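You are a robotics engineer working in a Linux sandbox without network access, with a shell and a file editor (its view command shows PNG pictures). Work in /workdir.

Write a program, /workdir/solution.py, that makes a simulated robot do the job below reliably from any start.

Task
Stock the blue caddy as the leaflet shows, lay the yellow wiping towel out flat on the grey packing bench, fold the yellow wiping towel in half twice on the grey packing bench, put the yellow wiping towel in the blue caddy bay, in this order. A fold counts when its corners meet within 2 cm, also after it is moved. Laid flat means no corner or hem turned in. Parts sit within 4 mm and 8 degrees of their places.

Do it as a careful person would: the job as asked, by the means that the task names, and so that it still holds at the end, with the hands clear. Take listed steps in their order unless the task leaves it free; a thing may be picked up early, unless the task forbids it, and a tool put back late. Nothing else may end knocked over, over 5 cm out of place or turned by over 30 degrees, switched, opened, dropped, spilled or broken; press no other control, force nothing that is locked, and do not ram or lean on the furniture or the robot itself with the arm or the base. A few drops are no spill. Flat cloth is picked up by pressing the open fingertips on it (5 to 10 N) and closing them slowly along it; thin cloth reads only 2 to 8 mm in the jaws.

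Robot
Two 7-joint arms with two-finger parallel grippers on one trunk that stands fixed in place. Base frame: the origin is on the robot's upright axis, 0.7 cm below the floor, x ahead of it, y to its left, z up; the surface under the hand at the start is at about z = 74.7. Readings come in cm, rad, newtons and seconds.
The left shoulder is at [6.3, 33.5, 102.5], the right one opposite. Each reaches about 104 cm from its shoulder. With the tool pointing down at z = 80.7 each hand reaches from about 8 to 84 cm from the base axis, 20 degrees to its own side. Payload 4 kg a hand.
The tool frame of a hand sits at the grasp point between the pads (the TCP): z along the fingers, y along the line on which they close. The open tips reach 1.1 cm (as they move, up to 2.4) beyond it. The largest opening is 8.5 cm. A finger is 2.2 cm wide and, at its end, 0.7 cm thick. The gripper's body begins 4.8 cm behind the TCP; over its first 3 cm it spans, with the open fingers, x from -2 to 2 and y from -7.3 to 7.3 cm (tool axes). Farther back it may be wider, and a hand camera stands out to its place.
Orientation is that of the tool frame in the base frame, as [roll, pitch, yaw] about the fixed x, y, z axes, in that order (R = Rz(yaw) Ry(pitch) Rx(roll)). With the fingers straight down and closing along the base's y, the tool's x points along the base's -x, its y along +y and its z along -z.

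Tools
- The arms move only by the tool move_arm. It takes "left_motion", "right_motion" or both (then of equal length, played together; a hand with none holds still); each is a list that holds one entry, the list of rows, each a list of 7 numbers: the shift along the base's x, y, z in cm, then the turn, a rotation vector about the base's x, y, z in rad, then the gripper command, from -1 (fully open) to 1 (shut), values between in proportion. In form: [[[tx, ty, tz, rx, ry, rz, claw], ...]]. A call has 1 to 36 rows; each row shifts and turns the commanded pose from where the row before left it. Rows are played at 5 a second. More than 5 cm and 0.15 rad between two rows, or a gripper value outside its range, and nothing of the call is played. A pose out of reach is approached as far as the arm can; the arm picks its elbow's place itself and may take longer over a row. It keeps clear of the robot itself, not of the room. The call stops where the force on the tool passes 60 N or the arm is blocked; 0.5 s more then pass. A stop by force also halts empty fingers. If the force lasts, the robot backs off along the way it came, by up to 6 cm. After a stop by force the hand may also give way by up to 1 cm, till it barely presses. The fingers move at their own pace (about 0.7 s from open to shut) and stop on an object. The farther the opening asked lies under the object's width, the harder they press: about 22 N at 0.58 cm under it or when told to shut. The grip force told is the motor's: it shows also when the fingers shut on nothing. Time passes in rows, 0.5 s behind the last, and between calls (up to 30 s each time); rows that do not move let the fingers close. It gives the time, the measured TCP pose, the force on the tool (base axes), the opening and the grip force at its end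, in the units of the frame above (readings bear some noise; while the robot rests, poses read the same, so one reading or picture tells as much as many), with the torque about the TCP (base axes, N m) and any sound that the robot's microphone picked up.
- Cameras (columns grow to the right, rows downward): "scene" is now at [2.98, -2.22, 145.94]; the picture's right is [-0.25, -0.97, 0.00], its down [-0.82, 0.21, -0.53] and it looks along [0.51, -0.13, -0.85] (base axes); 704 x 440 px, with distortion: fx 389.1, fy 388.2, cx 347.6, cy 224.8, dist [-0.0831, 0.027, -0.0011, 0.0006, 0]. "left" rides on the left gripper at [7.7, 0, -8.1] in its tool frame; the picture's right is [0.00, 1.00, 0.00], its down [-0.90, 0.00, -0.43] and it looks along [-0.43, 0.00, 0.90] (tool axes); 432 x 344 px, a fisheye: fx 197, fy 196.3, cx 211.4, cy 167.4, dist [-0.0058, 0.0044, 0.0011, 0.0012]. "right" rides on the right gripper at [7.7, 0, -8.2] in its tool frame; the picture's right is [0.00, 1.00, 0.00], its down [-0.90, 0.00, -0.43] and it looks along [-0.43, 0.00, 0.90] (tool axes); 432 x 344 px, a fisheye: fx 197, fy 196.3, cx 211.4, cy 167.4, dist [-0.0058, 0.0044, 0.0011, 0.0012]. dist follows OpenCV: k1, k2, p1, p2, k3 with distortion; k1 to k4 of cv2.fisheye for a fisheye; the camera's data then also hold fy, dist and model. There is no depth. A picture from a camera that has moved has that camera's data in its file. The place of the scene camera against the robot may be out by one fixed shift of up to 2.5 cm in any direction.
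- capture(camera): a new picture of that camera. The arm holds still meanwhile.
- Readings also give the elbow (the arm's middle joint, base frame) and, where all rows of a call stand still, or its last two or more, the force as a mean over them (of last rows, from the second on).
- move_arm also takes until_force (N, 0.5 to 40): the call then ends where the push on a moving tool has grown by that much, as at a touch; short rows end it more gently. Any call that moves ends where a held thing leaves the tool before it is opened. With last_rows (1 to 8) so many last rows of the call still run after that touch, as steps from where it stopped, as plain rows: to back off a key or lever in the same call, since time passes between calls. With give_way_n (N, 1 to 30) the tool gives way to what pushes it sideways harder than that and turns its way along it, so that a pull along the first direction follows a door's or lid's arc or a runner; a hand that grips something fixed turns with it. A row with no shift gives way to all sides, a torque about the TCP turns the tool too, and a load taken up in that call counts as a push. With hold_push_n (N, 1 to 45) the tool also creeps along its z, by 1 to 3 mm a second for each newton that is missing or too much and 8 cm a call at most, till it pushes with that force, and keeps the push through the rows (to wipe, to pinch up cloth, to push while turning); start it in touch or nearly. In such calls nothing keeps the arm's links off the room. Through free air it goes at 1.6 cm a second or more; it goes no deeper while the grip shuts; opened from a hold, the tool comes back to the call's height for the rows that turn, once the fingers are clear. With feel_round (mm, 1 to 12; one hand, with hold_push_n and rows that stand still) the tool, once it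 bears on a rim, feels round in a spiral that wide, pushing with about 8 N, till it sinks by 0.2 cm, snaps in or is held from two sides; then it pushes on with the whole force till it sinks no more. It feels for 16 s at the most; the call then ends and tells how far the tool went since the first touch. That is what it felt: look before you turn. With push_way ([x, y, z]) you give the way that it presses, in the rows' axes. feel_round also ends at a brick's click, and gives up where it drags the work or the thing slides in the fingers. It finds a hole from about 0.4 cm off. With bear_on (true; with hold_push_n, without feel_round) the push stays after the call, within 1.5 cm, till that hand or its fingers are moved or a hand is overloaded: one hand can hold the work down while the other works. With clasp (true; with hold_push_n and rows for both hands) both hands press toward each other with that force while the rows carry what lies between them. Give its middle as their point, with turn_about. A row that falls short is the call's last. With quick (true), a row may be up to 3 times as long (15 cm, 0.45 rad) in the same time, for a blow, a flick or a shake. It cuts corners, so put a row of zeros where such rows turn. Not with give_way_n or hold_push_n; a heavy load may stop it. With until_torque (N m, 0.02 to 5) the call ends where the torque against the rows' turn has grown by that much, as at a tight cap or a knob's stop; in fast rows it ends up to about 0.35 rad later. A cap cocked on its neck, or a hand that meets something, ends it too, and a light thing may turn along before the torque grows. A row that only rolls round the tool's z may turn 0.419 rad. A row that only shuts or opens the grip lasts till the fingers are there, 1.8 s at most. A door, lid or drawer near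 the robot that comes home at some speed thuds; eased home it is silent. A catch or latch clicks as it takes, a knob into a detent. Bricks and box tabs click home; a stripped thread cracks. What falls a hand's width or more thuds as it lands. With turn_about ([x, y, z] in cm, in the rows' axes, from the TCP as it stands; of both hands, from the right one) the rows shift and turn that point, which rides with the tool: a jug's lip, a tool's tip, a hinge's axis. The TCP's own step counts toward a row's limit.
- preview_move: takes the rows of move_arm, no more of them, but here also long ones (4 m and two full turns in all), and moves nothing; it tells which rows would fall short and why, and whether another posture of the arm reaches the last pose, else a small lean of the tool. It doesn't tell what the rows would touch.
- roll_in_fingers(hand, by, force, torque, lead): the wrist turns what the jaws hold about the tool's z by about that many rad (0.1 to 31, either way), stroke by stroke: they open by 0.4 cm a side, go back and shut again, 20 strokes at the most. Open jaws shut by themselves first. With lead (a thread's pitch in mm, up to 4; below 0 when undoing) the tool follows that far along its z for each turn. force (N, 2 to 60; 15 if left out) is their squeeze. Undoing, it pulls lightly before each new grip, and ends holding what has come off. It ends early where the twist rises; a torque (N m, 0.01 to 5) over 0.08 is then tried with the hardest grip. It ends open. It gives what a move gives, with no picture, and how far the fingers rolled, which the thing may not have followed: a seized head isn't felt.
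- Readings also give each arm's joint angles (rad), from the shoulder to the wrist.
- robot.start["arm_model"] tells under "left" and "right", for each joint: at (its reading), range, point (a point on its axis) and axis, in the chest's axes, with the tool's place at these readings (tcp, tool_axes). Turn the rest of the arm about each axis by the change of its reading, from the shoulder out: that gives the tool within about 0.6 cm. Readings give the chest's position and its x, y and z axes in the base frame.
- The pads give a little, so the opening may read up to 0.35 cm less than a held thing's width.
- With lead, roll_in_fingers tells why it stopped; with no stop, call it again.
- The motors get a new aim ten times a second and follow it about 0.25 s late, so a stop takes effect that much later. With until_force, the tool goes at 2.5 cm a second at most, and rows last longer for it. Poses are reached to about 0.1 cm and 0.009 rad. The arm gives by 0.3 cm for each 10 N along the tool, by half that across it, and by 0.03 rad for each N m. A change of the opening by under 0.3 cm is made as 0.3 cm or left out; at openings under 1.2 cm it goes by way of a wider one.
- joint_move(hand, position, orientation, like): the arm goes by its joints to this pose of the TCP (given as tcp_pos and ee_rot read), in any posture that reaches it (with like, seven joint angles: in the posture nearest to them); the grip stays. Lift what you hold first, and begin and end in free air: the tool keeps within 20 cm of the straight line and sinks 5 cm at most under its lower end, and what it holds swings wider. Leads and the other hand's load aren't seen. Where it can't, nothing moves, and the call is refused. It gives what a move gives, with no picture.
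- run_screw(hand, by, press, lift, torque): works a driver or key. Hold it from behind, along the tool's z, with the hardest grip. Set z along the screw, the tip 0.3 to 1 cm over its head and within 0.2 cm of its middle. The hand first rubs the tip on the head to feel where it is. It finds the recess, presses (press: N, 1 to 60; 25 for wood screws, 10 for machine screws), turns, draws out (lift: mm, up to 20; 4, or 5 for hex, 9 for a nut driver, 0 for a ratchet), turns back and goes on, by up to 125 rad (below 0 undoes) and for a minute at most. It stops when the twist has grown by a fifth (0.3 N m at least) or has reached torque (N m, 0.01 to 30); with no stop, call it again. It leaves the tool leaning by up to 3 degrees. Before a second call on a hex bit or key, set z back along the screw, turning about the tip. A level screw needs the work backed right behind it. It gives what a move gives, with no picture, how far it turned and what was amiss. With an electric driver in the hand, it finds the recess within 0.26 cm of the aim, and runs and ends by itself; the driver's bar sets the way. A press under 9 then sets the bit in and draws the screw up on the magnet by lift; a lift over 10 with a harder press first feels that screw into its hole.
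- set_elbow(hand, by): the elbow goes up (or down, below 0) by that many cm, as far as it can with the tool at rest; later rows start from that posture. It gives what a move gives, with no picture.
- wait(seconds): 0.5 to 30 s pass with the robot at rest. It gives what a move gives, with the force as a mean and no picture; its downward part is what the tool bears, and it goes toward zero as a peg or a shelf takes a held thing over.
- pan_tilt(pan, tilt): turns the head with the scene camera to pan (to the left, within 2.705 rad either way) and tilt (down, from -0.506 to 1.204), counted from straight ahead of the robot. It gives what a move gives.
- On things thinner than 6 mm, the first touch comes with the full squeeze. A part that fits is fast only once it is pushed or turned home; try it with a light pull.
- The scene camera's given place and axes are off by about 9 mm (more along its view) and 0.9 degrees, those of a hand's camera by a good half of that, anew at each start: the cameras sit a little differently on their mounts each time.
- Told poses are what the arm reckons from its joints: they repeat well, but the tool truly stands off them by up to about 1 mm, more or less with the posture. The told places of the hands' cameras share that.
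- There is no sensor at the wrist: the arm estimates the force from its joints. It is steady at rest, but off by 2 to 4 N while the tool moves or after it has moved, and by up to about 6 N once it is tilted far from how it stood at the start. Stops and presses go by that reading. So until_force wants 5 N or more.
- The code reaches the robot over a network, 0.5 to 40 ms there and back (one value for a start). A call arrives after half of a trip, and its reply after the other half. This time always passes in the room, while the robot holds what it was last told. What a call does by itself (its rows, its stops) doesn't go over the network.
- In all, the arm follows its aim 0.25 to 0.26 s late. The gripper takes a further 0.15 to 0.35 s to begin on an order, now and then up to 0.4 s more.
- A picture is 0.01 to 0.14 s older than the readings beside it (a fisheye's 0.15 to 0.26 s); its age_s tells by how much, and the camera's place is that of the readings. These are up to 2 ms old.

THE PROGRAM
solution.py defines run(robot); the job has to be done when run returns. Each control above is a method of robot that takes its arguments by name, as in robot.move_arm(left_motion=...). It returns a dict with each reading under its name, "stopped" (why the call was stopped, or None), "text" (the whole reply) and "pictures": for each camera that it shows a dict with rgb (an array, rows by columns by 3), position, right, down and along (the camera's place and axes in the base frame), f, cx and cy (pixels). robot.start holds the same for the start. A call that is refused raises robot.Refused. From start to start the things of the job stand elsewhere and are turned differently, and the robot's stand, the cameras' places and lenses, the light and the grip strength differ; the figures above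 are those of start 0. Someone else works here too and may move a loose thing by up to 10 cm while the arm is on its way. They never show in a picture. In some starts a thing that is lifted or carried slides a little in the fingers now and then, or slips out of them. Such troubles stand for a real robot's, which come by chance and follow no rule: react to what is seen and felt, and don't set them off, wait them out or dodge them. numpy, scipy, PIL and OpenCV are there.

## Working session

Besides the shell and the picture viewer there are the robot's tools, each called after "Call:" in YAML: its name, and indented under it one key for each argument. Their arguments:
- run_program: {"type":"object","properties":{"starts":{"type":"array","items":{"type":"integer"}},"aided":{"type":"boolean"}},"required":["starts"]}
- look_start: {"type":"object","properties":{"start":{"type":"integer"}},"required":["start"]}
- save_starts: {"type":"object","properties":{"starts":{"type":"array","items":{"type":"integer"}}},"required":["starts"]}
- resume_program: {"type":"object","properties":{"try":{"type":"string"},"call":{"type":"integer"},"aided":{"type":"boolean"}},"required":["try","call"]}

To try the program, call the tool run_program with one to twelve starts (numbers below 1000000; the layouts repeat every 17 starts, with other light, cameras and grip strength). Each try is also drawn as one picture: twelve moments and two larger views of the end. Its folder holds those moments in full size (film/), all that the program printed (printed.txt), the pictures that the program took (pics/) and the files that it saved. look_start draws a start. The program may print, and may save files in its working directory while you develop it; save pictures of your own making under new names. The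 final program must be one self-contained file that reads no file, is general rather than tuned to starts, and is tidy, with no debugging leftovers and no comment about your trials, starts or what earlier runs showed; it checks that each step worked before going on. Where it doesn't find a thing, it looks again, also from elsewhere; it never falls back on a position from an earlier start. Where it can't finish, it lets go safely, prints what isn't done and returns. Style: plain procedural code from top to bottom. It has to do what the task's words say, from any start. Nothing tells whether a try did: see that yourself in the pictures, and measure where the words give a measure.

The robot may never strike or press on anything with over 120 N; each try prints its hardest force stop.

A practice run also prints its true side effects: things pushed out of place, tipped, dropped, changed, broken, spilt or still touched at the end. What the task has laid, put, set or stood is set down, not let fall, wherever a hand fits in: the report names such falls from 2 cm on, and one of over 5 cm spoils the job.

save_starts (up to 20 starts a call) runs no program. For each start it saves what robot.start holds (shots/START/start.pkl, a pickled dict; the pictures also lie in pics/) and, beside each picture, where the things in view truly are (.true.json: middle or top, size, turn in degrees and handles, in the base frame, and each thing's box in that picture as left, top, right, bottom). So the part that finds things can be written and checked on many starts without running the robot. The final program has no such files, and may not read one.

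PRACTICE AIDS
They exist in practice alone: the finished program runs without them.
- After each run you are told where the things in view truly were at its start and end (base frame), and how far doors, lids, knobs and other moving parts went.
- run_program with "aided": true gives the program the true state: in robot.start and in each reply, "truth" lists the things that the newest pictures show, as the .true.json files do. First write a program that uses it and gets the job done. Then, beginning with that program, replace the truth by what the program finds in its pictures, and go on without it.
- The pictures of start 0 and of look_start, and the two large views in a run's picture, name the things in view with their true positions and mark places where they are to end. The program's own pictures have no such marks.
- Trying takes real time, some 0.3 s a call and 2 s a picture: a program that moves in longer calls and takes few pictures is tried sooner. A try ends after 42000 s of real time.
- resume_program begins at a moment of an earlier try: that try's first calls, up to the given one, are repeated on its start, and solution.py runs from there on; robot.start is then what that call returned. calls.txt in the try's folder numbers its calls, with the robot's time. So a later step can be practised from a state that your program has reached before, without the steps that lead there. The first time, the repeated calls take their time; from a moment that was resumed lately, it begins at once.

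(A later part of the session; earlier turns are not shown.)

Call:
run_program:
  starts: [30,47,64,81,115,149,163,164,165,166,167,168]
  aided: true

```text
start 30: the program ran to its end; ended at 163 s after 70 calls; force stops 0; side effects: none; picture: runs/068_start30/film.png
truly, at the start (base frame, cm): soda wash bottle middle [96.1, -5.8, 80.2], turned -30.0 degrees; top-up water bottle middle [108.2, -8.5, 81.2], turned 10.0 degrees; terminal grease tub middle [87.0, 13.5, 77.6], turned -123.0 degrees; bulb hydrometer middle [82.8, 7.2, 82.1], turned -123.0 degrees; spare fuse tube middle [80.3, 17.9, 78.3], turned -123.0 degrees; plus post adapter middle [65.5, 21.2, 76.8], turned 120.0 degrees; minus post adapter middle [72.0, 28.2, 76.8], turned 151.0 degrees; terminal brush middle [69.5, 16.0, 79.2], turned -123.0 degrees; yellow wiping towel middle [56.3, -27.7, 76.3], its own corners [[52.8, -29.9, 74.7], [48.5, -21.1, 74.7], [58.1, -18.6, 76.7], [57.3, -42.6, 74.7]], 30% lying open; grey packing bench top [66.0, -47.4, 74.4], turned -123.0 degrees; blue caddy bay top [65.6, -2.7, 74.9], turned -123.0 degrees; supplies stand middle [81.6, 12.5, 75.4], turned -123.0 degrees; blue work t-shirt middle [38.9, -55.1, 78.5], its own corners (two of the hem, then the upper outer ends) [[50.0, -46.2, 74.6], [40.4, -56.2, 74.5], [37.3, -43.8, 74.7], [49.3, -53.6, 74.5]], the middle of its top edge [30.5, -66.3, 75.3], 13% lying open; blue call-out caddy middle [70.2, -5.7, 76.2], turned -123.0 degrees
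truly, at the end (base frame, cm): soda wash bottle middle [71.7, 0.6, 80.7], turned -31.0 degrees; top-up water bottle middle [108.2, -8.6, 81.2], turned 10.0 degrees; terminal grease tub middle [87.0, 13.5, 77.6], turned -123.0 degrees; bulb hydrometer middle [82.8, 7.2, 82.1], turned -123.0 degrees; spare fuse tube middle [80.3, 17.9, 78.3], turned -123.0 degrees; plus post adapter middle [65.5, 21.2, 76.8], turned 120.0 degrees; minus post adapter middle [72.0, 28.2, 76.8], turned 151.0 degrees; terminal brush middle [69.5, 16.0, 79.2], turned -123.0 degrees; yellow wiping towel middle [56.3, -27.7, 76.3], its own corners [[52.8, -29.9, 74.7], [48.5, -21.1, 74.7], [58.1, -18.6, 76.7], [57.3, -42.6, 74.7]], 30% lying open; grey packing bench top [66.0, -47.4, 74.4], turned -123.0 degrees; blue caddy bay top [65.6, -2.7, 74.9], turned -123.0 degrees; supplies stand middle [81.6, 12.5, 75.4], turned -123.0 degrees; blue call-out caddy middle [70.2, -5.7, 76.2], turned -123.0 degrees; blue work t-shirt middle [38.9, -55.1, 78.5], its own corners (two of the hem, then the upper outer ends) [[50.0, -46.2, 74.6], [40.4, -56.2, 74.5], [37.3, -43.8, 74.7], [49.3, -53.6, 74.5]], the middle of its top edge [30.5, -66.3, 75.3], 13% lying open
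water bottle: a hand fell short; looking again
Stopped, as a move was stopped: stopped in row 2 (right hand): the arm was blocked; the commanded pose is now the measured one.  Not done: stocking the hydrometer, stocking the water bottle, stocking the grease tub, stocking the soda bottle, stocking the minus adapter, stocking the plus adapter, stocking the fuse tube, stocking the brush, folding and stowing the towel.

start 47: the program ran to its end; ended at 157 s after 70 calls; force stops 0; side effects: none; picture: runs/068_start47/film.png
truly, at the start (base frame, cm): soda wash bottle middle [96.1, -5.8, 80.5], turned -30.0 degrees; top-up water bottle middle [108.2, -8.5, 81.5], turned 10.0 degrees; terminal grease tub middle [87.0, 13.5, 77.9], turned -123.0 degrees; bulb hydrometer middle [82.8, 7.2, 82.4], turned -123.0 degrees; spare fuse tube middle [80.3, 17.9, 78.6], turned -123.0 degrees; plus post adapter middle [65.5, 21.2, 77.1], turned 120.0 degrees; minus post adapter middle [72.0, 28.2, 77.1], turned 151.0 degrees; terminal brush middle [69.5, 16.0, 79.5], turned -123.0 degrees; yellow wiping towel middle [56.3, -27.7, 76.6], its own corners [[52.8, -29.9, 75.0], [48.5, -21.1, 75.0], [58.1, -18.6, 77.0], [57.3, -42.6, 75.0]], 30% lying open; grey packing bench top [66.0, -47.4, 74.7], turned -123.0 degrees; blue caddy bay top [65.6, -2.7, 75.2], turned -123.0 degrees; blue work t-shirt middle [38.9, -55.1, 78.8], its own corners (two of the hem, then the upper outer ends) [[50.0, -46.2, 74.9], [40.4, -56.2, 74.9], [37.3, -43.8, 75.0], [49.3, -53.6, 74.8]], the middle of its top edge [30.5, -66.3, 75.6], 13% lying open; supplies stand middle [81.6, 12.5, 75.7], turned -123.0 degrees; blue call-out caddy middle [70.2, -5.7, 76.5], turned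 -123.0 degrees
truly, at the end (base frame, cm): soda wash bottle middle [71.6, 0.6, 81.0], turned -30.0 degrees; top-up water bottle middle [108.1, -8.5, 81.5], turned 10.0 degrees; terminal grease tub middle [87.0, 13.5, 77.9], turned -123.0 degrees; bulb hydrometer middle [82.8, 7.2, 82.4], turned -123.0 degrees; spare fuse tube middle [80.3, 17.9, 78.6], turned -123.0 degrees; plus post adapter middle [65.5, 21.2, 77.1], turned 120.0 degrees; minus post adapter middle [72.0, 28.2, 77.1], turned 151.0 degrees; terminal brush middle [69.5, 16.0, 79.5], turned -123.0 degrees; yellow wiping towel middle [56.3, -27.7, 76.6], its own corners [[52.8, -29.9, 75.0], [48.5, -21.1, 75.0], [58.1, -18.6, 77.0], [57.3, -42.6, 75.0]], 30% lying open; grey packing bench top [66.0, -47.4, 74.7], turned -123.0 degrees; blue caddy bay top [65.6, -2.7, 75.2], turned -123.0 degrees; supplies stand middle [81.6, 12.5, 75.7], turned -123.0 degrees; blue call-out caddy middle [70.2, -5.7, 76.5], turned -123.0 degrees; blue work t-shirt middle [38.9, -55.1, 78.8], its own corners (two of the hem, then the upper outer ends) [[50.0, -46.2, 74.9], [40.4, -56.2, 74.9], [37.3, -43.8, 75.0], [49.3, -53.6, 74.8]], the middle of its top edge [30.5, -66.3, 75.6], 13% lying open
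water bottle: a hand fell short; looking again
Stopped, as a move was stopped: stopped in row 2 (right hand): the arm was blocked; the commanded pose is now the measured one.  Not done: stocking the hydrometer, stocking the water bottle, stocking the grease tub, stocking the soda bottle, stocking the minus adapter, stocking the plus adapter, stocking the fuse tube, stocking the brush, folding and stowing the towel.

start 64: the program ran to its end; ended at 162 s after 70 calls; force stops 0; side effects: none; picture: runs/068_start64/film.png
truly, at the start (base frame, cm): soda wash bottle middle [96.1, -5.8, 80.2], turned -30.0 degrees; top-up water bottle middle [108.2, -8.5, 81.2], turned 10.0 degrees; terminal grease tub middle [87.0, 13.5, 77.6], turned -123.0 degrees; bulb hydrometer middle [82.8, 7.2, 82.1], turned -123.0 degrees; spare fuse tube middle [80.3, 17.9, 78.3], turned -123.0 degrees; plus post adapter middle [65.5, 21.2, 76.8], turned 120.0 degrees; minus post adapter middle [72.0, 28.2, 76.8], turned 151.0 degrees; terminal brush middle [69.5, 16.0, 79.2], turned -123.0 degrees; yellow wiping towel middle [56.3, -27.7, 76.3], its own corners [[52.8, -29.9, 74.7], [48.5, -21.1, 74.7], [58.1, -18.6, 76.7], [57.3, -42.6, 74.7]], 30% lying open; grey packing bench top [66.0, -47.4, 74.4], turned -123.0 degrees; blue caddy bay top [65.6, -2.7, 74.9], turned -123.0 degrees; blue work t-shirt middle [38.9, -55.1, 78.5], its own corners (two of the hem, then the upper outer ends) [[50.0, -46.2, 74.6], [40.4, -56.2, 74.5], [37.3, -43.8, 74.7], [49.3, -53.6, 74.5]], the middle of its top edge [30.5, -66.3, 75.3], 13% lying open; blue call-out caddy middle [70.2, -5.7, 76.2], turned -123.0 degrees
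truly, at the end (base frame, cm): soda wash bottle middle [71.5, 0.1, 80.7], turned -30.0 degrees; top-up water bottle middle [108.1, -8.5, 81.2], turned 10.0 degrees; terminal grease tub middle [87.0, 13.5, 77.6], turned -123.0 degrees; bulb hydrometer middle [82.8, 7.2, 82.1], turned -123.0 degrees; spare fuse tube middle [80.3, 17.9, 78.3], turned -123.0 degrees; plus post adapter middle [65.5, 21.2, 76.8], turned 120.0 degrees; minus post adapter middle [72.0, 28.2, 76.8], turned 151.0 degrees; terminal brush middle [69.5, 16.0, 79.2], turned -123.0 degrees; yellow wiping towel middle [56.3, -27.7, 76.3], its own corners [[52.8, -29.9, 74.7], [48.5, -21.1, 74.7], [58.1, -18.6, 76.7], [57.3, -42.6, 74.7]], 30% lying open; grey packing bench top [66.0, -47.4, 74.4], turned -123.0 degrees; blue caddy bay top [65.6, -2.7, 74.9], turned -123.0 degrees; supplies stand middle [81.6, 12.5, 75.4], turned -123.0 degrees; blue call-out caddy middle [70.2, -5.7, 76.2], turned -123.0 degrees; blue work t-shirt middle [38.9, -55.1, 78.5], its own corners (two of the hem, then the upper outer ends) [[50.0, -46.2, 74.6], [40.4, -56.2, 74.5], [37.3, -43.8, 74.7], [49.3, -53.6, 74.5]], the middle of its top edge [30.5, -66.3, 75.3], 13% lying open
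water bottle: a hand fell short; looking again
Stopped, as a move was stopped: stopped in row 2 (right hand): the arm was blocked; the commanded pose is now the measured one.  Not done: stocking the hydrometer, stocking the water bottle, stocking the grease tub, stocking the soda bottle, stocking the minus adapter, stocking the plus adapter, stocking the fuse tube, stocking the brush, folding and stowing the towel.

start 81: the program ran to its end; ended at 161 s after 75 calls; force stops 0; side effects: none; picture: runs/068_start81/film.png
truly, at the start (base frame, cm): soda wash bottle middle [96.1, -5.8, 80.5], turned -30.0 degrees; top-up water bottle middle [108.2, -8.5, 81.5], turned 10.0 degrees; terminal grease tub middle [87.0, 13.5, 78.0], turned -123.0 degrees; bulb hydrometer middle [82.8, 7.2, 82.5], turned -123.0 degrees; spare fuse tube middle [80.3, 17.9, 78.6], turned -123.0 degrees; plus post adapter middle [65.5, 21.2, 77.2], turned 120.0 degrees; minus post adapter middle [72.0, 28.2, 77.2], turned 151.0 degrees; terminal brush middle [69.5, 16.0, 79.6], turned -123.0 degrees; yellow wiping towel middle [56.3, -27.7, 76.7], its own corners [[52.8, -29.9, 75.1], [48.5, -21.1, 75.1], [58.1, -18.6, 77.0], [57.3, -42.6, 75.1]], 30% lying open; grey packing bench top [66.0, -47.4, 74.8], turned -123.0 degrees; blue caddy bay top [65.6, -2.7, 75.3], turned -123.0 degrees; blue work t-shirt middle [38.9, -55.1, 78.9], its own corners (two of the hem, then the upper outer ends) [[50.0, -46.2, 74.9], [40.4, -56.2, 74.9], [37.3, -43.8, 75.0], [49.3, -53.6, 74.9]], the middle of its top edge [30.5, -66.3, 75.7], 13% lying open
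truly, at the end (base frame, cm): soda wash bottle middle [71.7, 0.4, 81.0], turned -31.0 degrees; top-up water bottle middle [108.1, -8.6, 81.5], turned 10.0 degrees; terminal grease tub middle [87.0, 13.5, 78.0], turned -123.0 degrees; bulb hydrometer middle [82.8, 7.2, 82.5], turned -123.0 degrees; spare fuse tube middle [80.3, 17.9, 78.6], turned -123.0 degrees; plus post adapter middle [65.5, 21.2, 77.2], turned 120.0 degrees; minus post adapter middle [72.0, 28.2, 77.2], turned 151.0 degrees; terminal brush middle [69.5, 16.0, 79.6], turned -123.0 degrees; yellow wiping towel middle [56.3, -27.7, 76.7], its own corners [[52.8, -29.9, 75.1], [48.5, -21.1, 75.1], [58.1, -18.6, 77.0], [57.3, -42.6, 75.1]], 30% lying open; blue caddy bay top [65.6, -2.7, 75.3], turned -123.0 degrees; call-out leaflet middle [116.3, -25.3, 88.0], turned -123.0 degrees; supplies stand middle [81.6, 12.5, 75.7], turned -123.0 degrees; blue call-out caddy middle [70.2, -5.7, 76.6], turned -123.0 degrees
water bottle: a hand fell short; looking again
Stopped, as a move was stopped: stopped in row 2 (right hand): the arm was blocked; the commanded pose is now the measured one.  Not done: stocking the hydrometer, stocking the water bottle, stocking the grease tub, stocking the soda bottle, stocking the minus adapter, stocking the plus adapter, stocking the fuse tube, stocking the brush, folding and stowing the towel.

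start 115: the program ran to its end; ended at 256 s after 104 calls; force stops 0; side effects: none; picture: runs/068_start115/film.png
truly, at the start (base frame, cm): soda wash bottle middle [96.1, -5.8, 79.8], turned -30.0 degrees; top-up water bottle middle [108.2, -8.5, 80.8], turned 10.0 degrees; terminal grease tub middle [87.0, 13.5, 77.2], turned -123.0 degrees; bulb hydrometer middle [82.8, 7.2, 81.7], turned -123.0 degrees; spare fuse tube middle [80.3, 17.9, 77.9], turned -123.0 degrees; plus post adapter middle [65.5, 21.2, 76.4], turned 120.0 degrees; minus post adapter middle [72.0, 28.2, 76.4], turned 151.0 degrees; terminal brush middle [69.5, 16.0, 78.8], turned -123.0 degrees; yellow wiping towel middle [56.3, -27.7, 75.9], its own corners [[52.8, -29.9, 74.3], [48.5, -21.1, 74.3], [58.1, -18.6, 76.3], [57.3, -42.6, 74.3]], 30% lying open; grey packing bench top [66.0, -47.4, 74.0], turned -123.0 degrees; blue caddy bay top [65.6, -2.7, 74.5], turned -123.0 degrees; blue work t-shirt middle [38.9, -55.1, 78.1], its own corners (two of the hem, then the upper outer ends) [[50.0, -46.2, 74.2], [40.4, -56.2, 74.1], [37.3, -43.8, 74.3], [49.3, -53.6, 74.1]], the middle of its top edge [30.5, -66.3, 74.9], 13% lying open; supplies stand middle [81.6, 12.5, 75.0], turned -123.0 degrees; blue call-out caddy middle [70.2, -5.7, 75.8], turned -123.0 degrees
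truly, at the end (base frame, cm): soda wash bottle middle [71.8, 0.4, 80.3], turned -31.0 degrees; top-up water bottle middle [108.1, -8.4, 80.8], turned 10.0 degrees; terminal grease tub middle [87.0, 13.5, 77.2], turned -123.0 degrees; bulb hydrometer middle [82.8, 7.2, 81.7], turned -123.0 degrees; spare fuse tube middle [80.3, 17.9, 77.9], turned -123.0 degrees; plus post adapter middle [65.5, 21.2, 76.4], turned 120.0 degrees; minus post adapter middle [72.0, 28.2, 76.4], turned 151.0 degrees; terminal brush middle [69.5, 16.0, 78.8], turned -123.0 degrees; yellow wiping towel middle [56.3, -27.7, 75.9], its own corners [[52.8, -29.9, 74.3], [48.5, -21.1, 74.3], [58.1, -18.6, 76.3], [57.3, -42.6, 74.3]], 30% lying open; grey packing bench top [66.0, -47.4, 74.0], turned -123.0 degrees; blue caddy bay top [65.6, -2.7, 74.5], turned -123.0 degrees; supplies stand middle [81.6, 12.5, 75.0], turned -123.0 degrees; blue call-out caddy middle [70.2, -5.7, 75.8], turned -123.0 degrees; blue work t-shirt middle [38.9, -55.1, 78.1], its own corners (two of the hem, then the upper outer ends) [[50.0, -46.2, 74.2], [40.4, -56.2, 74.1], [37.3, -43.8, 74.3], [49.3, -53.6, 74.1]], the middle of its top edge [30.5, -66.3, 74.9], 13% lying open
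water bottle: a hand fell short; looking again
water bottle: a hand fell short; looking again
Stopped, as a move was stopped: stopped in row 2 (right hand): the arm was blocked; the commanded pose is now the measured one.  Not done: stocking the hydrometer, stocking the water bottle, stocking the grease tub, stocking the soda bottle, stocking the minus adapter, stocking the plus adapter, stocking the fuse tube, stocking the brush, folding and stowing the towel.

start 149: the program ran to its end; ended at 164 s after 70 calls; force stops 0; side effects: none; picture: runs/068_start149/film.png
truly, at the start (base frame, cm): soda wash bottle middle [96.1, -5.8, 80.0], turned -30.0 degrees; top-up water bottle middle [108.2, -8.5, 81.0], turned 10.0 degrees; terminal grease tub middle [87.0, 13.5, 77.4], turned -123.0 degrees; bulb hydrometer middle [82.8, 7.2, 81.9], turned -123.0 degrees; spare fuse tube middle [80.3, 17.9, 78.1], turned -123.0 degrees; plus post adapter middle [65.5, 21.2, 76.6], turned 120.0 degrees; minus post adapter middle [72.0, 28.2, 76.6], turned 151.0 degrees; terminal brush middle [69.5, 16.0, 79.0], turned -123.0 degrees; yellow wiping towel middle [56.3, -27.7, 76.1], its own corners [[52.8, -29.9, 74.5], [48.5, -21.1, 74.5], [58.1, -18.6, 76.5], [57.3, -42.5, 74.5]], 30% lying open; grey packing bench top [66.0, -47.4, 74.2], turned -123.0 degrees; blue caddy bay top [65.6, -2.7, 74.7], turned -123.0 degrees; blue work t-shirt middle [39.0, -55.1, 78.3], its own corners (two of the hem, then the upper outer ends) [[50.1, -46.2, 74.4], [40.4, -56.1, 74.4], [37.3, -43.7, 74.5], [49.3, -53.6, 74.3]], the middle of its top edge [30.6, -66.3, 75.1], 13% lying open; blue call-out caddy middle [70.2, -5.7, 76.0], turned -123.0 degrees
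truly, at the end (base frame, cm): soda wash bottle middle [71.6, 0.5, 80.5], turned -31.0 degrees; top-up water bottle middle [108.2, -8.4, 81.0], turned 10.0 degrees; terminal grease tub middle [87.0, 13.5, 77.4], turned -123.0 degrees; bulb hydrometer middle [82.8, 7.2, 81.9], turned -123.0 degrees; spare fuse tube middle [80.3, 17.9, 78.1], turned -123.0 degrees; plus post adapter middle [65.5, 21.2, 76.6], turned 120.0 degrees; minus post adapter middle [72.0, 28.2, 76.6], turned 151.0 degrees; terminal brush middle [69.5, 16.0, 79.0], turned -123.0 degrees; yellow wiping towel middle [56.3, -27.7, 76.1], its own corners [[52.8, -29.9, 74.5], [48.5, -21.1, 74.5], [58.1, -18.6, 76.5], [57.3, -42.5, 74.5]], 30% lying open; grey packing bench top [66.0, -47.4, 74.2], turned -123.0 degrees; blue caddy bay top [65.6, -2.7, 74.7], turned -123.0 degrees; supplies stand middle [81.6, 12.6, 75.2], turned -123.0 degrees; blue call-out caddy middle [70.2, -5.7, 76.0], turned -123.0 degrees; blue work t-shirt middle [39.0, -55.1, 78.3], its own corners (two of the hem, then the upper outer ends) [[50.1, -46.2, 74.4], [40.4, -56.1, 74.4], [37.3, -43.7, 74.5], [49.3, -53.6, 74.3]], the middle of its top edge [30.6, -66.3, 75.1], 13% lying open
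water bottle: a hand fell short; looking again
Stopped, as a move was stopped: stopped in row 2 (right hand): the arm was blocked; the commanded pose is now the measured one.  Not done: stocking the hydrometer, stocking the water bottle, stocking the grease tub, stocking the soda bottle, stocking the minus adapter, stocking the plus adapter, stocking the fuse tube, stocking the brush, folding and stowing the towel.

start 163: the program ran to its end; ended at 1059 s after 452 calls; force stops 0; side effects: none; picture: runs/068_start163/film.png
truly, at the start (base frame, cm): soda wash bottle middle [44.5, 72.1, 80.4], turned 62.0 degrees; top-up water bottle middle [55.6, 86.9, 80.9], turned 60.0 degrees; terminal grease tub middle [33.6, 74.6, 77.3], turned -59.0 degrees; bulb hydrometer middle [37.5, 68.1, 81.8], turned -59.0 degrees; spare fuse tube middle [26.7, 70.4, 78.0], turned -59.0 degrees; plus post adapter middle [58.2, 72.2, 76.5], turned 17.0 degrees; minus post adapter middle [18.0, 70.3, 76.5], turned 21.0 degrees; terminal brush middle [18.3, 56.6, 78.4], turned -132.0 degrees; yellow wiping towel middle [57.7, 29.2, 76.0], its own corners [[58.3, 25.1, 74.4], [48.5, 25.0, 74.4], [50.3, 34.7, 76.3], [71.6, 23.8, 74.4]], 30% lying open; grey packing bench top [79.8, 29.6, 74.1], turned -59.0 degrees; blue caddy bay top [39.1, 48.3, 74.6], turned -59.0 degrees; blue call-out caddy middle [43.8, 51.1, 75.9], turned -59.0 degrees; supplies stand middle [32.1, 69.2, 75.1], turned -59.0 degrees; blue work t-shirt middle [75.2, 1.8, 78.2], its own corners (two of the hem, then the upper outer ends) [[71.9, 15.7, 74.3], [76.8, 2.7, 74.2], [64.2, 5.2, 74.4], [78.3, 11.8, 74.2]], the middle of its top edge [81.7, -10.5, 75.0], 13% lying open
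truly, at the end (base frame, cm): soda wash bottle middle [56.5, 55.6, 80.4], turned 47.0 degrees; top-up water bottle middle [51.1, 64.4, 81.4], turned -15.0 degrees; terminal grease tub middle [59.2, 51.2, 77.3], turned -61.0 degrees; bulb hydrometer middle [53.9, 59.9, 81.8], turned -59.0 degrees; spare fuse tube middle [54.4, 48.3, 78.0], turned -59.0 degrees; plus post adapter middle [46.3, 61.6, 77.0], turned 16.0 degrees; minus post adapter middle [48.9, 57.2, 77.0], turned -24.0 degrees; terminal brush middle [51.6, 52.9, 78.9], turned -178.0 degrees; yellow wiping towel middle [37.9, 48.4, 75.8], its own corners [[48.5, 43.8, 76.2], [47.6, 43.9, 76.7], [48.0, 44.3, 74.9], [48.6, 44.4, 75.7]], 26% lying open; grey packing bench top [79.8, 29.6, 74.1], turned -59.0 degrees; blue caddy bay top [39.1, 48.3, 74.6], turned -59.0 degrees; supplies stand middle [32.1, 69.2, 75.1], turned -59.0 degrees; blue call-out caddy middle [43.8, 51.1, 75.9], turned -59.0 degrees
water bottle: the plus adapter is not where it was; looking again
The caddy is stocked, and the towel lies folded in its bay.

start 164: the program ran to its end; ended at 1281 s after 587 calls; force stops 1, the hardest at 69 N; side effects: none; picture: runs/068_start164/film.png
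truly, at the start (base frame, cm): soda wash bottle middle [65.2, 55.4, 79.6], turned 165.0 degrees; top-up water bottle middle [75.6, 47.4, 80.6], turned -157.0 degrees; terminal grease tub middle [49.4, 51.3, 77.1], turned -78.0 degrees; bulb hydrometer middle [50.9, 43.8, 81.6], turned -78.0 degrees; spare fuse tube middle [41.5, 49.6, 77.7], turned -78.0 degrees; plus post adapter middle [33.6, 48.1, 76.8], turned -24.0 degrees; minus post adapter middle [29.5, 52.3, 76.3], turned -100.0 degrees; terminal brush middle [35.2, 40.6, 78.7], turned -78.0 degrees; yellow wiping towel middle [55.6, 0.5, 75.8], its own corners [[54.6, -3.5, 74.2], [45.4, -0.2, 74.2], [50.5, 8.3, 76.1], [66.7, -9.4, 74.2]], 30% lying open; grey packing bench top [76.3, -6.8, 73.9], turned -79.0 degrees; blue caddy bay top [44.8, 24.9, 74.4], turned -79.0 degrees; supplies stand middle [46.2, 46.7, 74.8], turned -78.0 degrees; blue call-out caddy middle [50.2, 26.0, 75.7], turned -79.0 degrees
truly, at the end (base frame, cm): soda wash bottle middle [63.5, 25.7, 80.1], turned 165.0 degrees; top-up water bottle middle [61.4, 35.8, 81.1], turned 5.0 degrees; terminal grease tub middle [64.5, 20.5, 77.1], turned -81.0 degrees; bulb hydrometer middle [62.5, 30.5, 81.6], turned -77.0 degrees; spare fuse tube middle [58.9, 19.5, 77.7], turned -78.0 degrees; plus post adapter middle [56.1, 34.7, 76.8], turned -53.0 degrees; minus post adapter middle [57.1, 29.9, 76.8], turned -177.0 degrees; terminal brush middle [57.9, 24.6, 78.7], turned -78.0 degrees; yellow wiping towel middle [44.2, 25.1, 75.6], its own corners [[52.3, 18.4, 74.7], [53.4, 18.4, 75.1], [53.6, 18.0, 75.8], [52.9, 18.8, 76.4]], 27% lying open; grey packing bench top [76.3, -6.8, 73.9], turned -79.0 degrees; blue caddy bay top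 [44.7, 24.8, 74.4], turned -79.0 degrees; supplies stand middle [46.2, 46.7, 74.8], turned -78.0 degrees; blue call-out caddy middle [50.0, 25.9, 75.7], turned -79.0 degrees; blue work t-shirt middle [62.3, -31.2, 78.0], its own corners (two of the hem, then the upper outer ends) [[64.9, -17.1, 74.3], [64.1, -30.9, 74.0], [53.1, -24.2, 74.0], [68.7, -22.9, 74.0]], the middle of its top edge [64.1, -45.1, 74.8], 13% lying open
water bottle: the water bottle is not where it was; looking again
water bottle: the fingers lost their hold; looking again
The caddy is stocked, and the towel lies folded in its bay.

start 165: the program ran to its end; ended at 2076 s after 866 calls; force stops 0; side effects: none; picture: runs/068_start165/film.png
truly, at the start (base frame, cm): soda wash bottle middle [43.7, 60.8, 80.9], turned 48.0 degrees; top-up water bottle middle [53.3, 54.8, 81.9], turned -78.0 degrees; terminal grease tub middle [71.3, 58.2, 77.4], turned 114.0 degrees; bulb hydrometer middle [35.6, 59.2, 82.4], turned -9.0 degrees; spare fuse tube middle [61.3, 64.2, 78.0], turned 97.0 degrees; plus post adapter middle [37.6, 51.5, 77.6], turned -78.0 degrees; minus post adapter middle [24.8, 45.1, 77.1], turned -7.0 degrees; terminal brush middle [22.9, 56.1, 79.0], turned 116.0 degrees; yellow wiping towel middle [51.5, 9.8, 76.6], its own corners [[50.6, 5.7, 75.0], [41.3, 8.9, 75.0], [46.3, 17.5, 76.9], [62.7, 0.0, 75.0]], 30% lying open; grey packing bench top [72.4, 2.8, 74.7], turned -78.0 degrees; blue caddy bay top [40.3, 34.0, 75.2], turned -78.0 degrees; supplies stand middle [40.8, 56.1, 75.6], turned -78.0 degrees; blue call-out caddy middle [45.7, 35.1, 76.5], turned -78.0 degrees; blue work t-shirt middle [58.7, -21.9, 78.8], its own corners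 (two of the hem, then the upper outer ends) [[60.3, -7.7, 74.9], [60.5, -21.5, 74.8], [49.5, -15.0, 75.0], [65.0, -13.5, 74.8]], the middle of its top edge [60.8, -35.7, 75.6], 13% lying open; call-out leaflet middle [93.1, 52.0, 88.0], turned -79.0 degrees
truly, at the end (base frame, cm): soda wash bottle middle [59.2, 35.2, 80.9], turned 47.0 degrees; top-up water bottle middle [57.1, 45.3, 81.9], turned -78.0 degrees; terminal grease tub middle [60.3, 30.0, 77.9], turned 114.0 degrees; bulb hydrometer middle [58.1, 40.0, 82.4], turned -9.0 degrees; spare fuse tube middle [54.8, 29.0, 78.5], turned 96.0 degrees; plus post adapter middle [51.6, 44.2, 77.6], turned -78.0 degrees; minus post adapter middle [52.7, 39.3, 77.6], turned -96.0 degrees; terminal brush middle [53.6, 33.9, 79.5], turned 100.0 degrees; yellow wiping towel middle [39.7, 34.3, 76.4], its own corners [[48.0, 25.9, 76.7], [48.7, 27.2, 76.0], [48.2, 27.7, 75.5], [46.8, 26.4, 77.2]], 26% lying open; grey packing bench top [72.4, 2.8, 74.7], turned -78.0 degrees; blue caddy bay top [40.3, 34.0, 75.2], turned -78.0 degrees; supplies stand middle [40.8, 56.1, 75.6], turned -78.0 degrees; blue call-out caddy middle [45.7, 35.1, 76.5], turned -78.0 degrees; blue work t-shirt middle [58.7, -21.9, 78.8], its own corners (two of the hem, then the upper outer ends) [[59.7, -7.5, 74.9], [60.5, -21.5, 74.8], [49.5, -15.0, 74.9], [65.0, -13.5, 74.8]], the middle of its top edge [60.8, -35.7, 75.6], 13% lying open
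towel: it does not lie evenly folded in the bay; beginning anew
The caddy is stocked, and the towel lies folded in its bay.

start 166: the program ran to its end; ended at 160 s after 70 calls; force stops 0; side effects: none; picture: runs/068_start166/film.png
truly, at the start (base frame, cm): soda wash bottle middle [96.1, -5.8, 80.4], turned -30.0 degrees; top-up water bottle middle [108.2, -8.5, 81.4], turned 10.0 degrees; terminal grease tub middle [87.0, 13.5, 77.9], turned -123.0 degrees; bulb hydrometer middle [82.8, 7.2, 82.4], turned -123.0 degrees; spare fuse tube middle [80.3, 17.9, 78.5], turned -123.0 degrees; plus post adapter middle [65.5, 21.2, 77.1], turned 120.0 degrees; minus post adapter middle [72.0, 28.2, 77.1], turned 151.0 degrees; terminal brush middle [69.5, 16.0, 79.5], turned -123.0 degrees; yellow wiping towel middle [56.3, -27.7, 76.6], its own corners [[52.8, -29.9, 75.0], [48.5, -21.1, 75.0], [58.1, -18.6, 76.9], [57.3, -42.6, 75.0]], 30% lying open; grey packing bench top [66.0, -47.4, 74.7], turned -123.0 degrees; blue caddy bay top [65.6, -2.7, 75.2], turned -123.0 degrees; blue work t-shirt middle [38.9, -55.1, 78.8], its own corners (two of the hem, then the upper outer ends) [[50.0, -46.2, 74.8], [40.4, -56.2, 74.8], [37.3, -43.8, 74.9], [49.3, -53.6, 74.8]], the middle of its top edge [30.5, -66.3, 75.6], 13% lying open; blue call-out caddy middle [70.2, -5.7, 76.5], turned -123.0 degrees
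truly, at the end (base frame, cm): soda wash bottle middle [71.9, 0.6, 80.9], turned -31.0 degrees; top-up water bottle middle [108.2, -8.8, 81.4], turned 9.0 degrees; terminal grease tub middle [87.0, 13.5, 77.9], turned -123.0 degrees; bulb hydrometer middle [82.8, 7.2, 82.4], turned -123.0 degrees; spare fuse tube middle [80.3, 17.9, 78.5], turned -123.0 degrees; plus post adapter middle [65.5, 21.2, 77.1], turned 120.0 degrees; minus post adapter middle [72.0, 28.2, 77.1], turned 151.0 degrees; terminal brush middle [69.5, 16.0, 79.5], turned -123.0 degrees; yellow wiping towel middle [56.3, -27.7, 76.6], its own corners [[52.8, -29.9, 75.0], [48.5, -21.1, 75.0], [58.1, -18.6, 76.9], [57.3, -42.6, 75.0]], 30% lying open; grey packing bench top [66.0, -47.4, 74.7], turned -123.0 degrees; blue caddy bay top [65.6, -2.7, 75.2], turned -123.0 degrees; supplies stand middle [81.6, 12.5, 75.6], turned -123.0 degrees; blue call-out caddy middle [70.2, -5.7, 76.5], turned -123.0 degrees; blue work t-shirt middle [38.9, -55.1, 78.8], its own corners (two of the hem, then the upper outer ends) [[50.0, -46.2, 74.8], [40.4, -56.2, 74.8], [37.3, -43.8, 74.9], [49.3, -53.6, 74.8]], the middle of its top edge [30.5, -66.3, 75.6], 13% lying open
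water bottle: a hand fell short; looking again
Stopped, as a move was stopped: stopped in row 2 (right hand): the arm was blocked; the commanded pose is now the measured one.  Not done: stocking the hydrometer, stocking the water bottle, stocking the grease tub, stocking the soda bottle, stocking the minus adapter, stocking the plus adapter, stocking the fuse tube, stocking the brush, folding and stowing the towel.

start 167: the program ran to its end; ended at 1068 s after 455 calls; force stops 0; side effects: none; picture: runs/068_start167/film.png
truly, at the start (base frame, cm): soda wash bottle middle [67.9, 59.6, 79.0], turned 140.0 degrees; top-up water bottle middle [76.0, 58.5, 80.0], turned 36.0 degrees; terminal grease tub middle [51.3, 62.3, 76.4], turned -82.0 degrees; bulb hydrometer middle [52.4, 54.8, 80.9], turned -82.0 degrees; spare fuse tube middle [43.4, 61.2, 77.1], turned -82.0 degrees; plus post adapter middle [30.8, 59.1, 75.6], turned -115.0 degrees; minus post adapter middle [44.3, 66.5, 75.6], turned -167.0 degrees; terminal brush middle [30.0, 49.2, 77.5], turned 39.0 degrees; yellow wiping towel middle [55.5, 11.1, 75.1], its own corners [[54.4, 7.1, 73.5], [45.3, 10.9, 73.5], [50.9, 19.1, 75.5], [66.1, 0.6, 73.5]], 30% lying open; grey packing bench top [75.9, 2.7, 73.2], turned -82.0 degrees; blue caddy bay top [46.0, 36.0, 73.7], turned -82.0 degrees; supplies stand middle [47.9, 58.0, 74.2], turned -82.0 degrees; blue call-out caddy middle [51.4, 36.8, 75.0], turned -82.0 degrees; blue work t-shirt middle [60.7, -20.9, 77.3], its own corners (two of the hem, then the upper outer ends) [[63.1, -6.9, 73.4], [62.5, -20.7, 73.4], [51.9, -13.5, 73.5], [67.5, -13.0, 73.3]], the middle of its top edge [61.8, -34.8, 74.1], 13% lying open
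truly, at the end (base frame, cm): soda wash bottle middle [64.9, 36.0, 79.5], turned 139.0 degrees; top-up water bottle middle [63.5, 46.3, 80.5], turned 6.0 degrees; terminal grease tub middle [65.5, 30.7, 76.4], turned -93.0 degrees; bulb hydrometer middle [64.1, 40.9, 80.9], turned -82.0 degrees; spare fuse tube middle [60.1, 30.1, 77.1], turned -93.0 degrees; plus post adapter middle [57.9, 45.3, 76.1], turned -146.0 degrees; minus post adapter middle [58.4, 40.5, 76.1], turned 149.0 degrees; terminal brush middle [59.2, 35.3, 78.0], turned 39.0 degrees; yellow wiping towel middle [45.0, 36.5, 74.9], its own corners [[53.0, 28.2, 75.3], [52.1, 29.0, 75.8], [53.1, 29.1, 74.0], [53.3, 28.9, 74.6]], 26% lying open; grey packing bench top [75.9, 2.7, 73.2], turned -82.0 degrees; blue caddy bay top [46.0, 36.0, 73.7], turned -82.0 degrees; supplies stand middle [47.9, 58.0, 74.2], turned -82.0 degrees; blue call-out caddy middle [51.4, 36.8, 75.0], turned -82.0 degrees; blue work t-shirt middle [60.6, -20.9, 77.3], its own corners (two of the hem, then the upper outer ends) [[62.7, -6.8, 73.4], [62.5, -20.7, 73.4], [51.9, -13.5, 73.4], [67.5, -13.0, 73.3]], the middle of its top edge [61.8, -34.8, 74.1], 13% lying open
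The caddy is stocked, and the towel lies folded in its bay.

start 168: the program ran to its end; ended at 895 s after 408 calls; force stops 0; side effects: none; picture: runs/068_start168/film.png
truly, at the start (base frame, cm): soda wash bottle middle [89.5, 31.2, 79.9], turned -5.0 degrees; top-up water bottle middle [71.9, 26.2, 81.4], turned -98.0 degrees; terminal grease tub middle [65.0, 34.8, 77.4], turned -98.0 degrees; bulb hydrometer middle [64.0, 27.2, 81.9], turned -98.0 degrees; spare fuse tube middle [46.5, 42.1, 77.5], turned 99.0 degrees; plus post adapter middle [84.5, 33.8, 76.6], turned 145.0 degrees; minus post adapter middle [42.5, 34.7, 76.6], turned 12.0 degrees; terminal brush middle [42.0, 27.8, 78.5], turned -98.0 degrees; yellow wiping towel middle [55.2, -15.7, 76.1], its own corners [[53.0, -19.2, 74.5], [45.3, -13.1, 74.5], [52.9, -6.7, 76.4], [62.5, -28.6, 74.5]], 30% lying open; grey packing bench top [72.5, -29.3, 74.2], turned -98.0 degrees; blue caddy bay top [52.7, 10.9, 74.7], turned -98.0 degrees; blue work t-shirt middle [51.5, -47.9, 78.3], its own corners (two of the hem, then the upper outer ends) [[57.6, -35.1, 74.3], [53.2, -48.2, 74.3], [45.0, -38.4, 74.4], [60.2, -42.1, 74.3]], the middle of its top edge [48.8, -61.6, 75.1], 13% lying open; supplies stand middle [60.5, 31.5, 75.1], turned -98.0 degrees; blue call-out caddy middle [58.2, 10.2, 76.0], turned -98.0 degrees
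truly, at the end (base frame, cm): soda wash bottle middle [70.8, 5.9, 80.4], turned 10.0 degrees; top-up water bottle middle [72.3, 16.0, 81.4], turned -97.0 degrees; terminal grease tub middle [70.3, 0.5, 77.4], turned -109.0 degrees; bulb hydrometer middle [71.6, 10.6, 81.9], turned -98.0 degrees; spare fuse tube middle [64.6, 1.5, 78.0], turned 53.0 degrees; plus post adapter middle [66.6, 16.6, 77.1], turned 130.0 degrees; minus post adapter middle [66.0, 11.8, 77.1], turned -18.0 degrees; terminal brush middle [65.4, 6.5, 79.0], turned -98.0 degrees; yellow wiping towel middle [52.9, 11.2, 75.8], its own corners [[59.4, 2.8, 75.0], [59.8, 2.2, 75.6], [59.2, 1.3, 76.2], [59.0, 2.4, 76.7]], 26% lying open; grey packing bench top [72.5, -29.3, 74.2], turned -98.0 degrees; blue caddy bay top [52.8, 10.9, 74.7], turned -98.0 degrees; blue work t-shirt middle [51.5, -47.9, 78.3], its own corners (two of the hem, then the upper outer ends) [[57.4, -35.1, 74.3], [53.2, -48.2, 74.3], [45.0, -38.4, 74.4], [60.2, -42.1, 74.3]], the middle of its top edge [48.8, -61.6, 75.1], 13% lying open; supplies stand middle [60.5, 31.5, 75.1], turned -98.0 degrees; blue call-out caddy middle [58.2, 10.2, 76.0], turned -98.0 degrees
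The caddy is stocked, and the towel lies folded in its bay.
```

```bash
cd /workdir; sed -n '/>> fetch water/,$p' runs/068_start30/log.txt | cut -c1-240 | head -40
```

```text
>> fetch water bottle at call 55
#56 move_ t129 l [-28.37 17.51 30.03] R(-210,0,0) F [1 0 1] w 8.52 q3 1.49 ey -9.08 
#57 joint t135 r [26.46 11.06 23.36] R(-133,-82,-0) F [-1 -3 -4] w 8.52 q3 -0.00 ey -30.79 
#58 pic 22 right
#59 move_ t138 r [29.74 14.66 13.65] R(-133,-82,-0) F [ 0 -2 -3] w 4.04 q3 -0.01 ey -28.31 
#60 pic 23 right
#61 move_ t141 r [32.18 17.21 13.15] R(-133,-82,-0) F [-1 -3 -4] w 4.04 q3 -0.08 ey -28.31 
!! NOTE 61 right hand out of reach, approached as far as the arm can: row 10 (row 10: joint 4 at its end (1 is at the shoulder); short by 0.4 cm and 0.0 rad)
#62 move_ t142 r [32.17 17.22 13.15] R(-133,-82,-0) F [-1 -3 -4] w 2.40 q3 -0.07 ey -28.31 
#63 move_ t144 r [31.97 17.05 13.19] R(-133,-81,-0) F [ 0 -3 -4] w 2.40 q3 -0.01 ey -28.13 
!! TROUBLE in fetch a hand fell short
PRINT water bottle: a hand fell short; looking again
#64 move_ t148 r [32.12 17.24 13.13] R(-133,-83,0) F [ 0 -3 -3] w 2.40 q3 0.06 ey -28.14 {until_force:6}
#65 move_ t149 r [32.1 17.24 13.15] R(-133,-82,-0) F [ 0 -3 -3] w 4.00 q3 0.05 ey -28.14 
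#66 move_ t151 r [31.69 16.81 14.73] R(-133,-79,-0) F [-1 -2 -4] w 4.00 q3 0.02 ey -27.89 
!! NOTE 66 stopped in row 2 (right hand): the arm was blocked; the commanded pose is now the measured one
PRINT Stopped, as a move was stopped: stopped in row 2 (right hand): the arm was blocked; the commanded pose is now the measured one. Not done: stocking the hydrometer, stocking the water bottle, stocking the grease tub, stocking the soda b
#67 move_ t153 l [-6.6 9.93 30.12] R(-209,-10,-9) F [0 0 3] w 8.52 q3 1.35 ey -6.50 
#68 move_ t154 r [31.93 17.01 19.85] R(-133,-80,-0) F [-1 -2 -4] w 4.00 q3 -0.00 ey -28.18 
#69 joint t159 r [ -4.05 -35.02 32.44] R(-210,-0,-0) F [0 1 1] w 4.00 q3 0.04 ey -52.69 
#70 joint t163 r [ 1.51 -42.51 33.94] R(-156,0,0) F [0 0 0] w 4.00 q3 -0.03 ey -54.80 
```

```bash
cd /workdir; grep "^RES [bBf]" runs/068_start16[34578]/log.txt | sed 's/runs\///; s/_start/ /; s/\/log.txt:RES//'; grep -n "!!" runs/068_start164/log.txt | cut -c1-260
```

```text
068 163 f1 far (-0.1 0.8) near (0.1 0.4)
068 163 b100 est1.5 x(0.0 0.7 -0.4) y(1.0 0.8 0.6) z(2.2) GAP 1.2
068 163 B104 est2.0 x(0.2 0.6 -0.8) y(0.6 0.2 -0.2) z(2.6) GAP 1.5
068 163 B107 est2.0 x(0.1 0.6 -0.7) y(0.6 0.1 -0.2) z(2.6) GAP 1.3
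068 163 B110 est0.8 x(0.2 0.7 0.1) y(0.6 0.2 -0.6) z(2.6) GAP 1.1
068 164 f1 far (0.5 0.9) near (0.3 0.5)
068 164 b157 est1.7 x(0.4 0.8 -0.4) y(0.9 1.3 0.3) z(2.3) GAP 1.5
068 164 B161 est1.8 x(0.1 0.6 -1.2) y(1.1 1.2 0.8) z(2.7) GAP 1.7
068 164 B164 est1.2 x(0.2 0.6 -0.3) y(1.1 1.2 0.7) z(2.6) GAP 1.4
068 165 f1 far (1.0 0.3) near (0.6 0.5)
068 165 b92 est1.7 x(0.8 0.8 -0.6) y(0.4 -0.1 -0.2) z(2.2) GAP 1.6
068 165 B96 est3.9 x(0.2 0.5 -3.3) y(0.7 0.3 1.1) z(2.2) GAP 3.9
068 165 B99 est3.9 x(0.2 0.5 -3.3) y(0.7 0.3 1.1) z(2.2) GAP 3.9
068 165 B102 est3.7 x(0.2 0.5 -2.7) y(0.7 0.3 1.4) z(2.5) GAP 3.3
068 165 B105 est3.8 x(0.2 0.5 -2.7) y(0.7 0.3 1.4) z(2.5) GAP 3.3
068 165 B108 est2.9 x(0.2 0.6 -2.3) y(0.7 0.4 1.4) z(2.5) GAP 3.0
068 165 B111 est2.8 x(0.2 0.7 -1.3) y(0.7 0.4 1.6) z(2.3) GAP 2.3
068 165 f1 far (0.2 0.6) near (0.4 0.2)
068 165 b156 est1.4 x(0.2 0.5 -0.8) y(0.6 0.3 -0.2) z(2.1) GAP 1.4
068 165 B160 est2.1 x(0.2 0.6 -1.6) y(0.6 0.1 -0.4) z(2.6) GAP 2.3
068 165 B163 est1.8 x(0.2 1.2 0.0) y(0.6 -0.2 -1.3) z(2.6) GAP 1.9
068 165 B166 est2.0 x(0.6 1.7 1.0) y(0.4 -0.6 -1.6) z(2.6) GAP 2.1
068 167 f1 far (0.1 0.3) near (0.2 0.3)
068 167 b95 est1.5 x(0.2 0.6 -0.6) y(0.2 0.1 -0.2) z(2.1) GAP 1.3
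068 167 B99 est1.6 x(0.2 0.8 -0.7) y(0.2 -0.2 -0.8) z(2.6) GAP 1.6
068 167 B102 est1.2 x(0.2 0.9 -0.0) y(0.2 -0.2 -1.0) z(2.6) GAP 1.2
068 168 f1 far (0.4 0.6) near (0.6 0.8)
068 168 b91 est1.6 x(0.4 1.4 0.0) y(0.7 0.5 -0.2) z(2.3) GAP 1.6
068 168 B95 est1.8 x(0.4 1.1 -0.6) y(0.6 0.1 -0.2) z(2.7) GAP 1.7
068 168 B98 est1.3 x(0.5 1.5 0.4) y(0.5 0.0 -0.3) z(2.7) GAP 1.5
164:!! TROUBLE in pick_up the water bottle is not where it was
165:!! TROUBLE in transfer the water bottle is not where it was
283:!! NOTE 189 stopped in row 11 (left hand): the held thing left the tool; the commanded pose is now the measured one
284:!! TROUBLE in transfer the fingers lost their hold
288:!! NOTE 190 stopped in row 11 (left hand): the force on the tool passed its limit at 69 N (the readings are from after the stop); the commanded pose is now the measured one
289:!! TROUBLE in transfer a move was stopped: stopped in row 11 (left hand): the force on the tool passed its limit at 69 N (the readings are from after the stop); the commanded pose is now the measured one
642:!! TROUBLE in spread the towel cannot be reached there
864:!! NOTE 575 stopped in row 10 (left hand): the held thing left the tool; the commanded pose is now the measured one
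```

```bash
cd /workdir; sed -n 150,330p runs/068_start164/log.txt | grep -v " pic [0-9]* [a-z]*$" | cut -c1-200 | awk 'NR<22 || /PLAN|HOLD|SEAT|!!|PRINT|>>/ || /#18[2-9]|#19[0-6]/'
```

```text
= transfer water bottle -> None [2.4s]
= caddy True [-0.12 -0.16 -0. ]
= is_seated water bottle -> False [0.2s]
SEAT water False [0.03 0. 0.11] [-0.01 0. ] 0.03 T [20.33 17.39 -4.67] 90
= caddy True [-0.13 -0.16 -0. ]
= is_seated water bottle -> False [0.2s]
SEAT water False [0.03 0.01 0.13] [-0. 0.] 0.03 T [20.34 17.38 -4.67] 90
PLAN water ([13.01 7.42 0.5 ] [0. 0. 1.]) true ([33.37 24.75 2.54] 90 65.00) hold ([ 1.29 0. 10.18] [-0.14 0. -0.99] 4.80) to ([13.03 7.37 0.5 ] [0. 0. 1.]) R(-120,8,-0) R(-120,8,-0) 1s
#114 move_ t191 l [13.14 7.63 20.97] R(-120,8,-0) F [0 1 1] w 8.51 q3 0.27 ey 10.59 
!! TROUBLE in pick_up the water bottle is not where it was
!! TROUBLE in transfer the water bottle is not where it was
PRINT water bottle: the water bottle is not where it was; looking again
#116 move_ t192 l [13.14 7.63 20.98] R(-120,8,-0) F [0 1 1] w 8.51 q3 0.27 ey 10.59 
#117 move_ t194 l [13.15 7.63 23.98] R(-120,8,-0) F [0 0 1] w 8.51 q3 0.27 ey 10.73 
#118 move_ t194 l [13.14 7.63 23.93] R(-120,8,-0) F [0 0 1] w 8.51 q3 0.27 ey 10.72 
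>> survey (water bottle) at call 118
#119 move_ t200 l [16.06 3.95 23.97] R(-260,10,-0) F [0 0 2] w 8.51 q3 -0.15 ey 9.57 
#121 move_ t202 l [-6.06 3.97 24. ] R(90,10,-0) F [0 0 0] w 8.51 q3 -0.25 ey 13.22 
#123 move_ t204 l [-12.01 8.06 23.09] R(-225,-0,0) F [2 0 2] w 8.51 q3 -0.12 ey 15.62 
= caddy True [-0.21 0.02 -0. ]
#125 move_ t207 l [-15.34 18.49 20.98] R(-260,-5,-0) F [ 0 -1 0] w 8.51 q3 0.05 ey 16.40 
PLAN water ([38.53 20.78 2.54] [-0.8 0.6 -0.02]) true ([33.37 24.75 2.54] 90 65.00) hold ([6.17 0. 3.69] [-0.94 0. -0.34] 4.82) to ([-4.22 -1.96 0.5 ] [0. 0. 1.]) R(-217,-21,-15) R(90,70,0) 2s
HOLD water True dfoot [0. 0. 0.] dax [0. 0.] Terr [0.11 0.05 0.12] 2 w 4.59 pic 57
>> survey at call 159
PLAN water ([-4.15 -1.85 0.68] [0. 0. 1.]) true ([-4.19 -1.64 7.34] 0 22.00) hold ([ 1.29 0. 10.18] [-0.14 0. -0.99] 4.80) to ([13.01 7.51 0.5 ] [0. 0. 1.]) R(-120,8,-0) R(-120,8,-0) 1s
#182 move_ t356 l [-4.14 -1.72 17.34] R(-120,8,0) F [1 0 2] w 8.51 q3 0.80 ey 0.13 {until_force:10}
#184 move_ t357 l [-4.13 -1.51 17.37] R(-120,8,0) F [-1 -1 1] w 6.44 q3 0.80 ey 0.22 
#185 move_ t361 l [-4.05 -1.53 10.98] R(-120,8,-0) F [1 1 1] w 6.44 q3 0.72 ey -1.68 {until_force:10}
#186 move_ t362 l [-4.18 -1.52 10.98] R(-120,8,-0) F [0 0 0] w 6.44 q3 0.72 ey -1.48 
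#187 move_ t364 l [-4.15 -1.53 11.01] R(-120,8,0) F [ 0 -1 1] w 4.65 q3 0.72 ey -1.48 
#188 move_ t365 l [-4.18 -1.48 13.03] R(-120,8,0) F [ 0 2 -2] w 4.65 q3 0.76 ey -1.23 
#189 move_ t368 l [ 5.13 7.56 15.65] R(-120,8,0) F [-1 1 0] w 3.63 q3 0.75 ey 2.66 
!! NOTE 189 stopped in row 11 (left hand): the held thing left the tool; the commanded pose is now the measured one
!! TROUBLE in transfer the fingers lost their hold
PRINT water bottle: the fingers lost their hold; looking again
PLAN water None true ([-4.19 -1.64 7.34] 0 22.00) hold ([ 1.32 0. 10.23] [-0.14 0. -0.99] 4.80) to ([-4.16 -1.99 0.5 ] [0. 0. 1.]) R(-120,8,0) R(-120,8,-0) 1s
#190 move_ t371 l [-0.39 0.52 15.88] R(-121,10,2) F [1 0 2] w 0.00 q3 0.72 ey 1.44 
!! NOTE 190 stopped in row 11 (left hand): the force on the tool passed its limit at 69 N (the readings are from after the stop); the commanded pose is now the measured one
!! TROUBLE in transfer a move was stopped: stopped in row 11 (left hand): the force on the tool passed its limit at 69 N (the readings are from after the stop); the commanded pose is now the measured 
#191 move_ t372 l [-0.35 0.66 16.01] R(-121,10,2) F [2 0 1] w 0.99 q3 0.72 ey 1.56 
#192 move_ t374 l [-0.38 0.65 18.95] R(-121,10,2) F [1 1 0] w 0.99 q3 0.74 ey 2.27 
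#193 move_ t375 l [-0.38 0.67 21.03] R(-121,10,2) F [2 1 0] w 0.99 q3 0.75 ey 2.85 
#194 move_ t377 l [-0.36 0.68 21.02] R(-121,10,2) F [2 2 0] w 8.51 q3 0.75 ey 2.85 
>> survey (water bottle) at call 194
#195 move_ t382 l [16.02 3.93 24.05] R(-260,10,0) F [-1 0 1] w 8.51 q3 0.27 ey 4.77 
```

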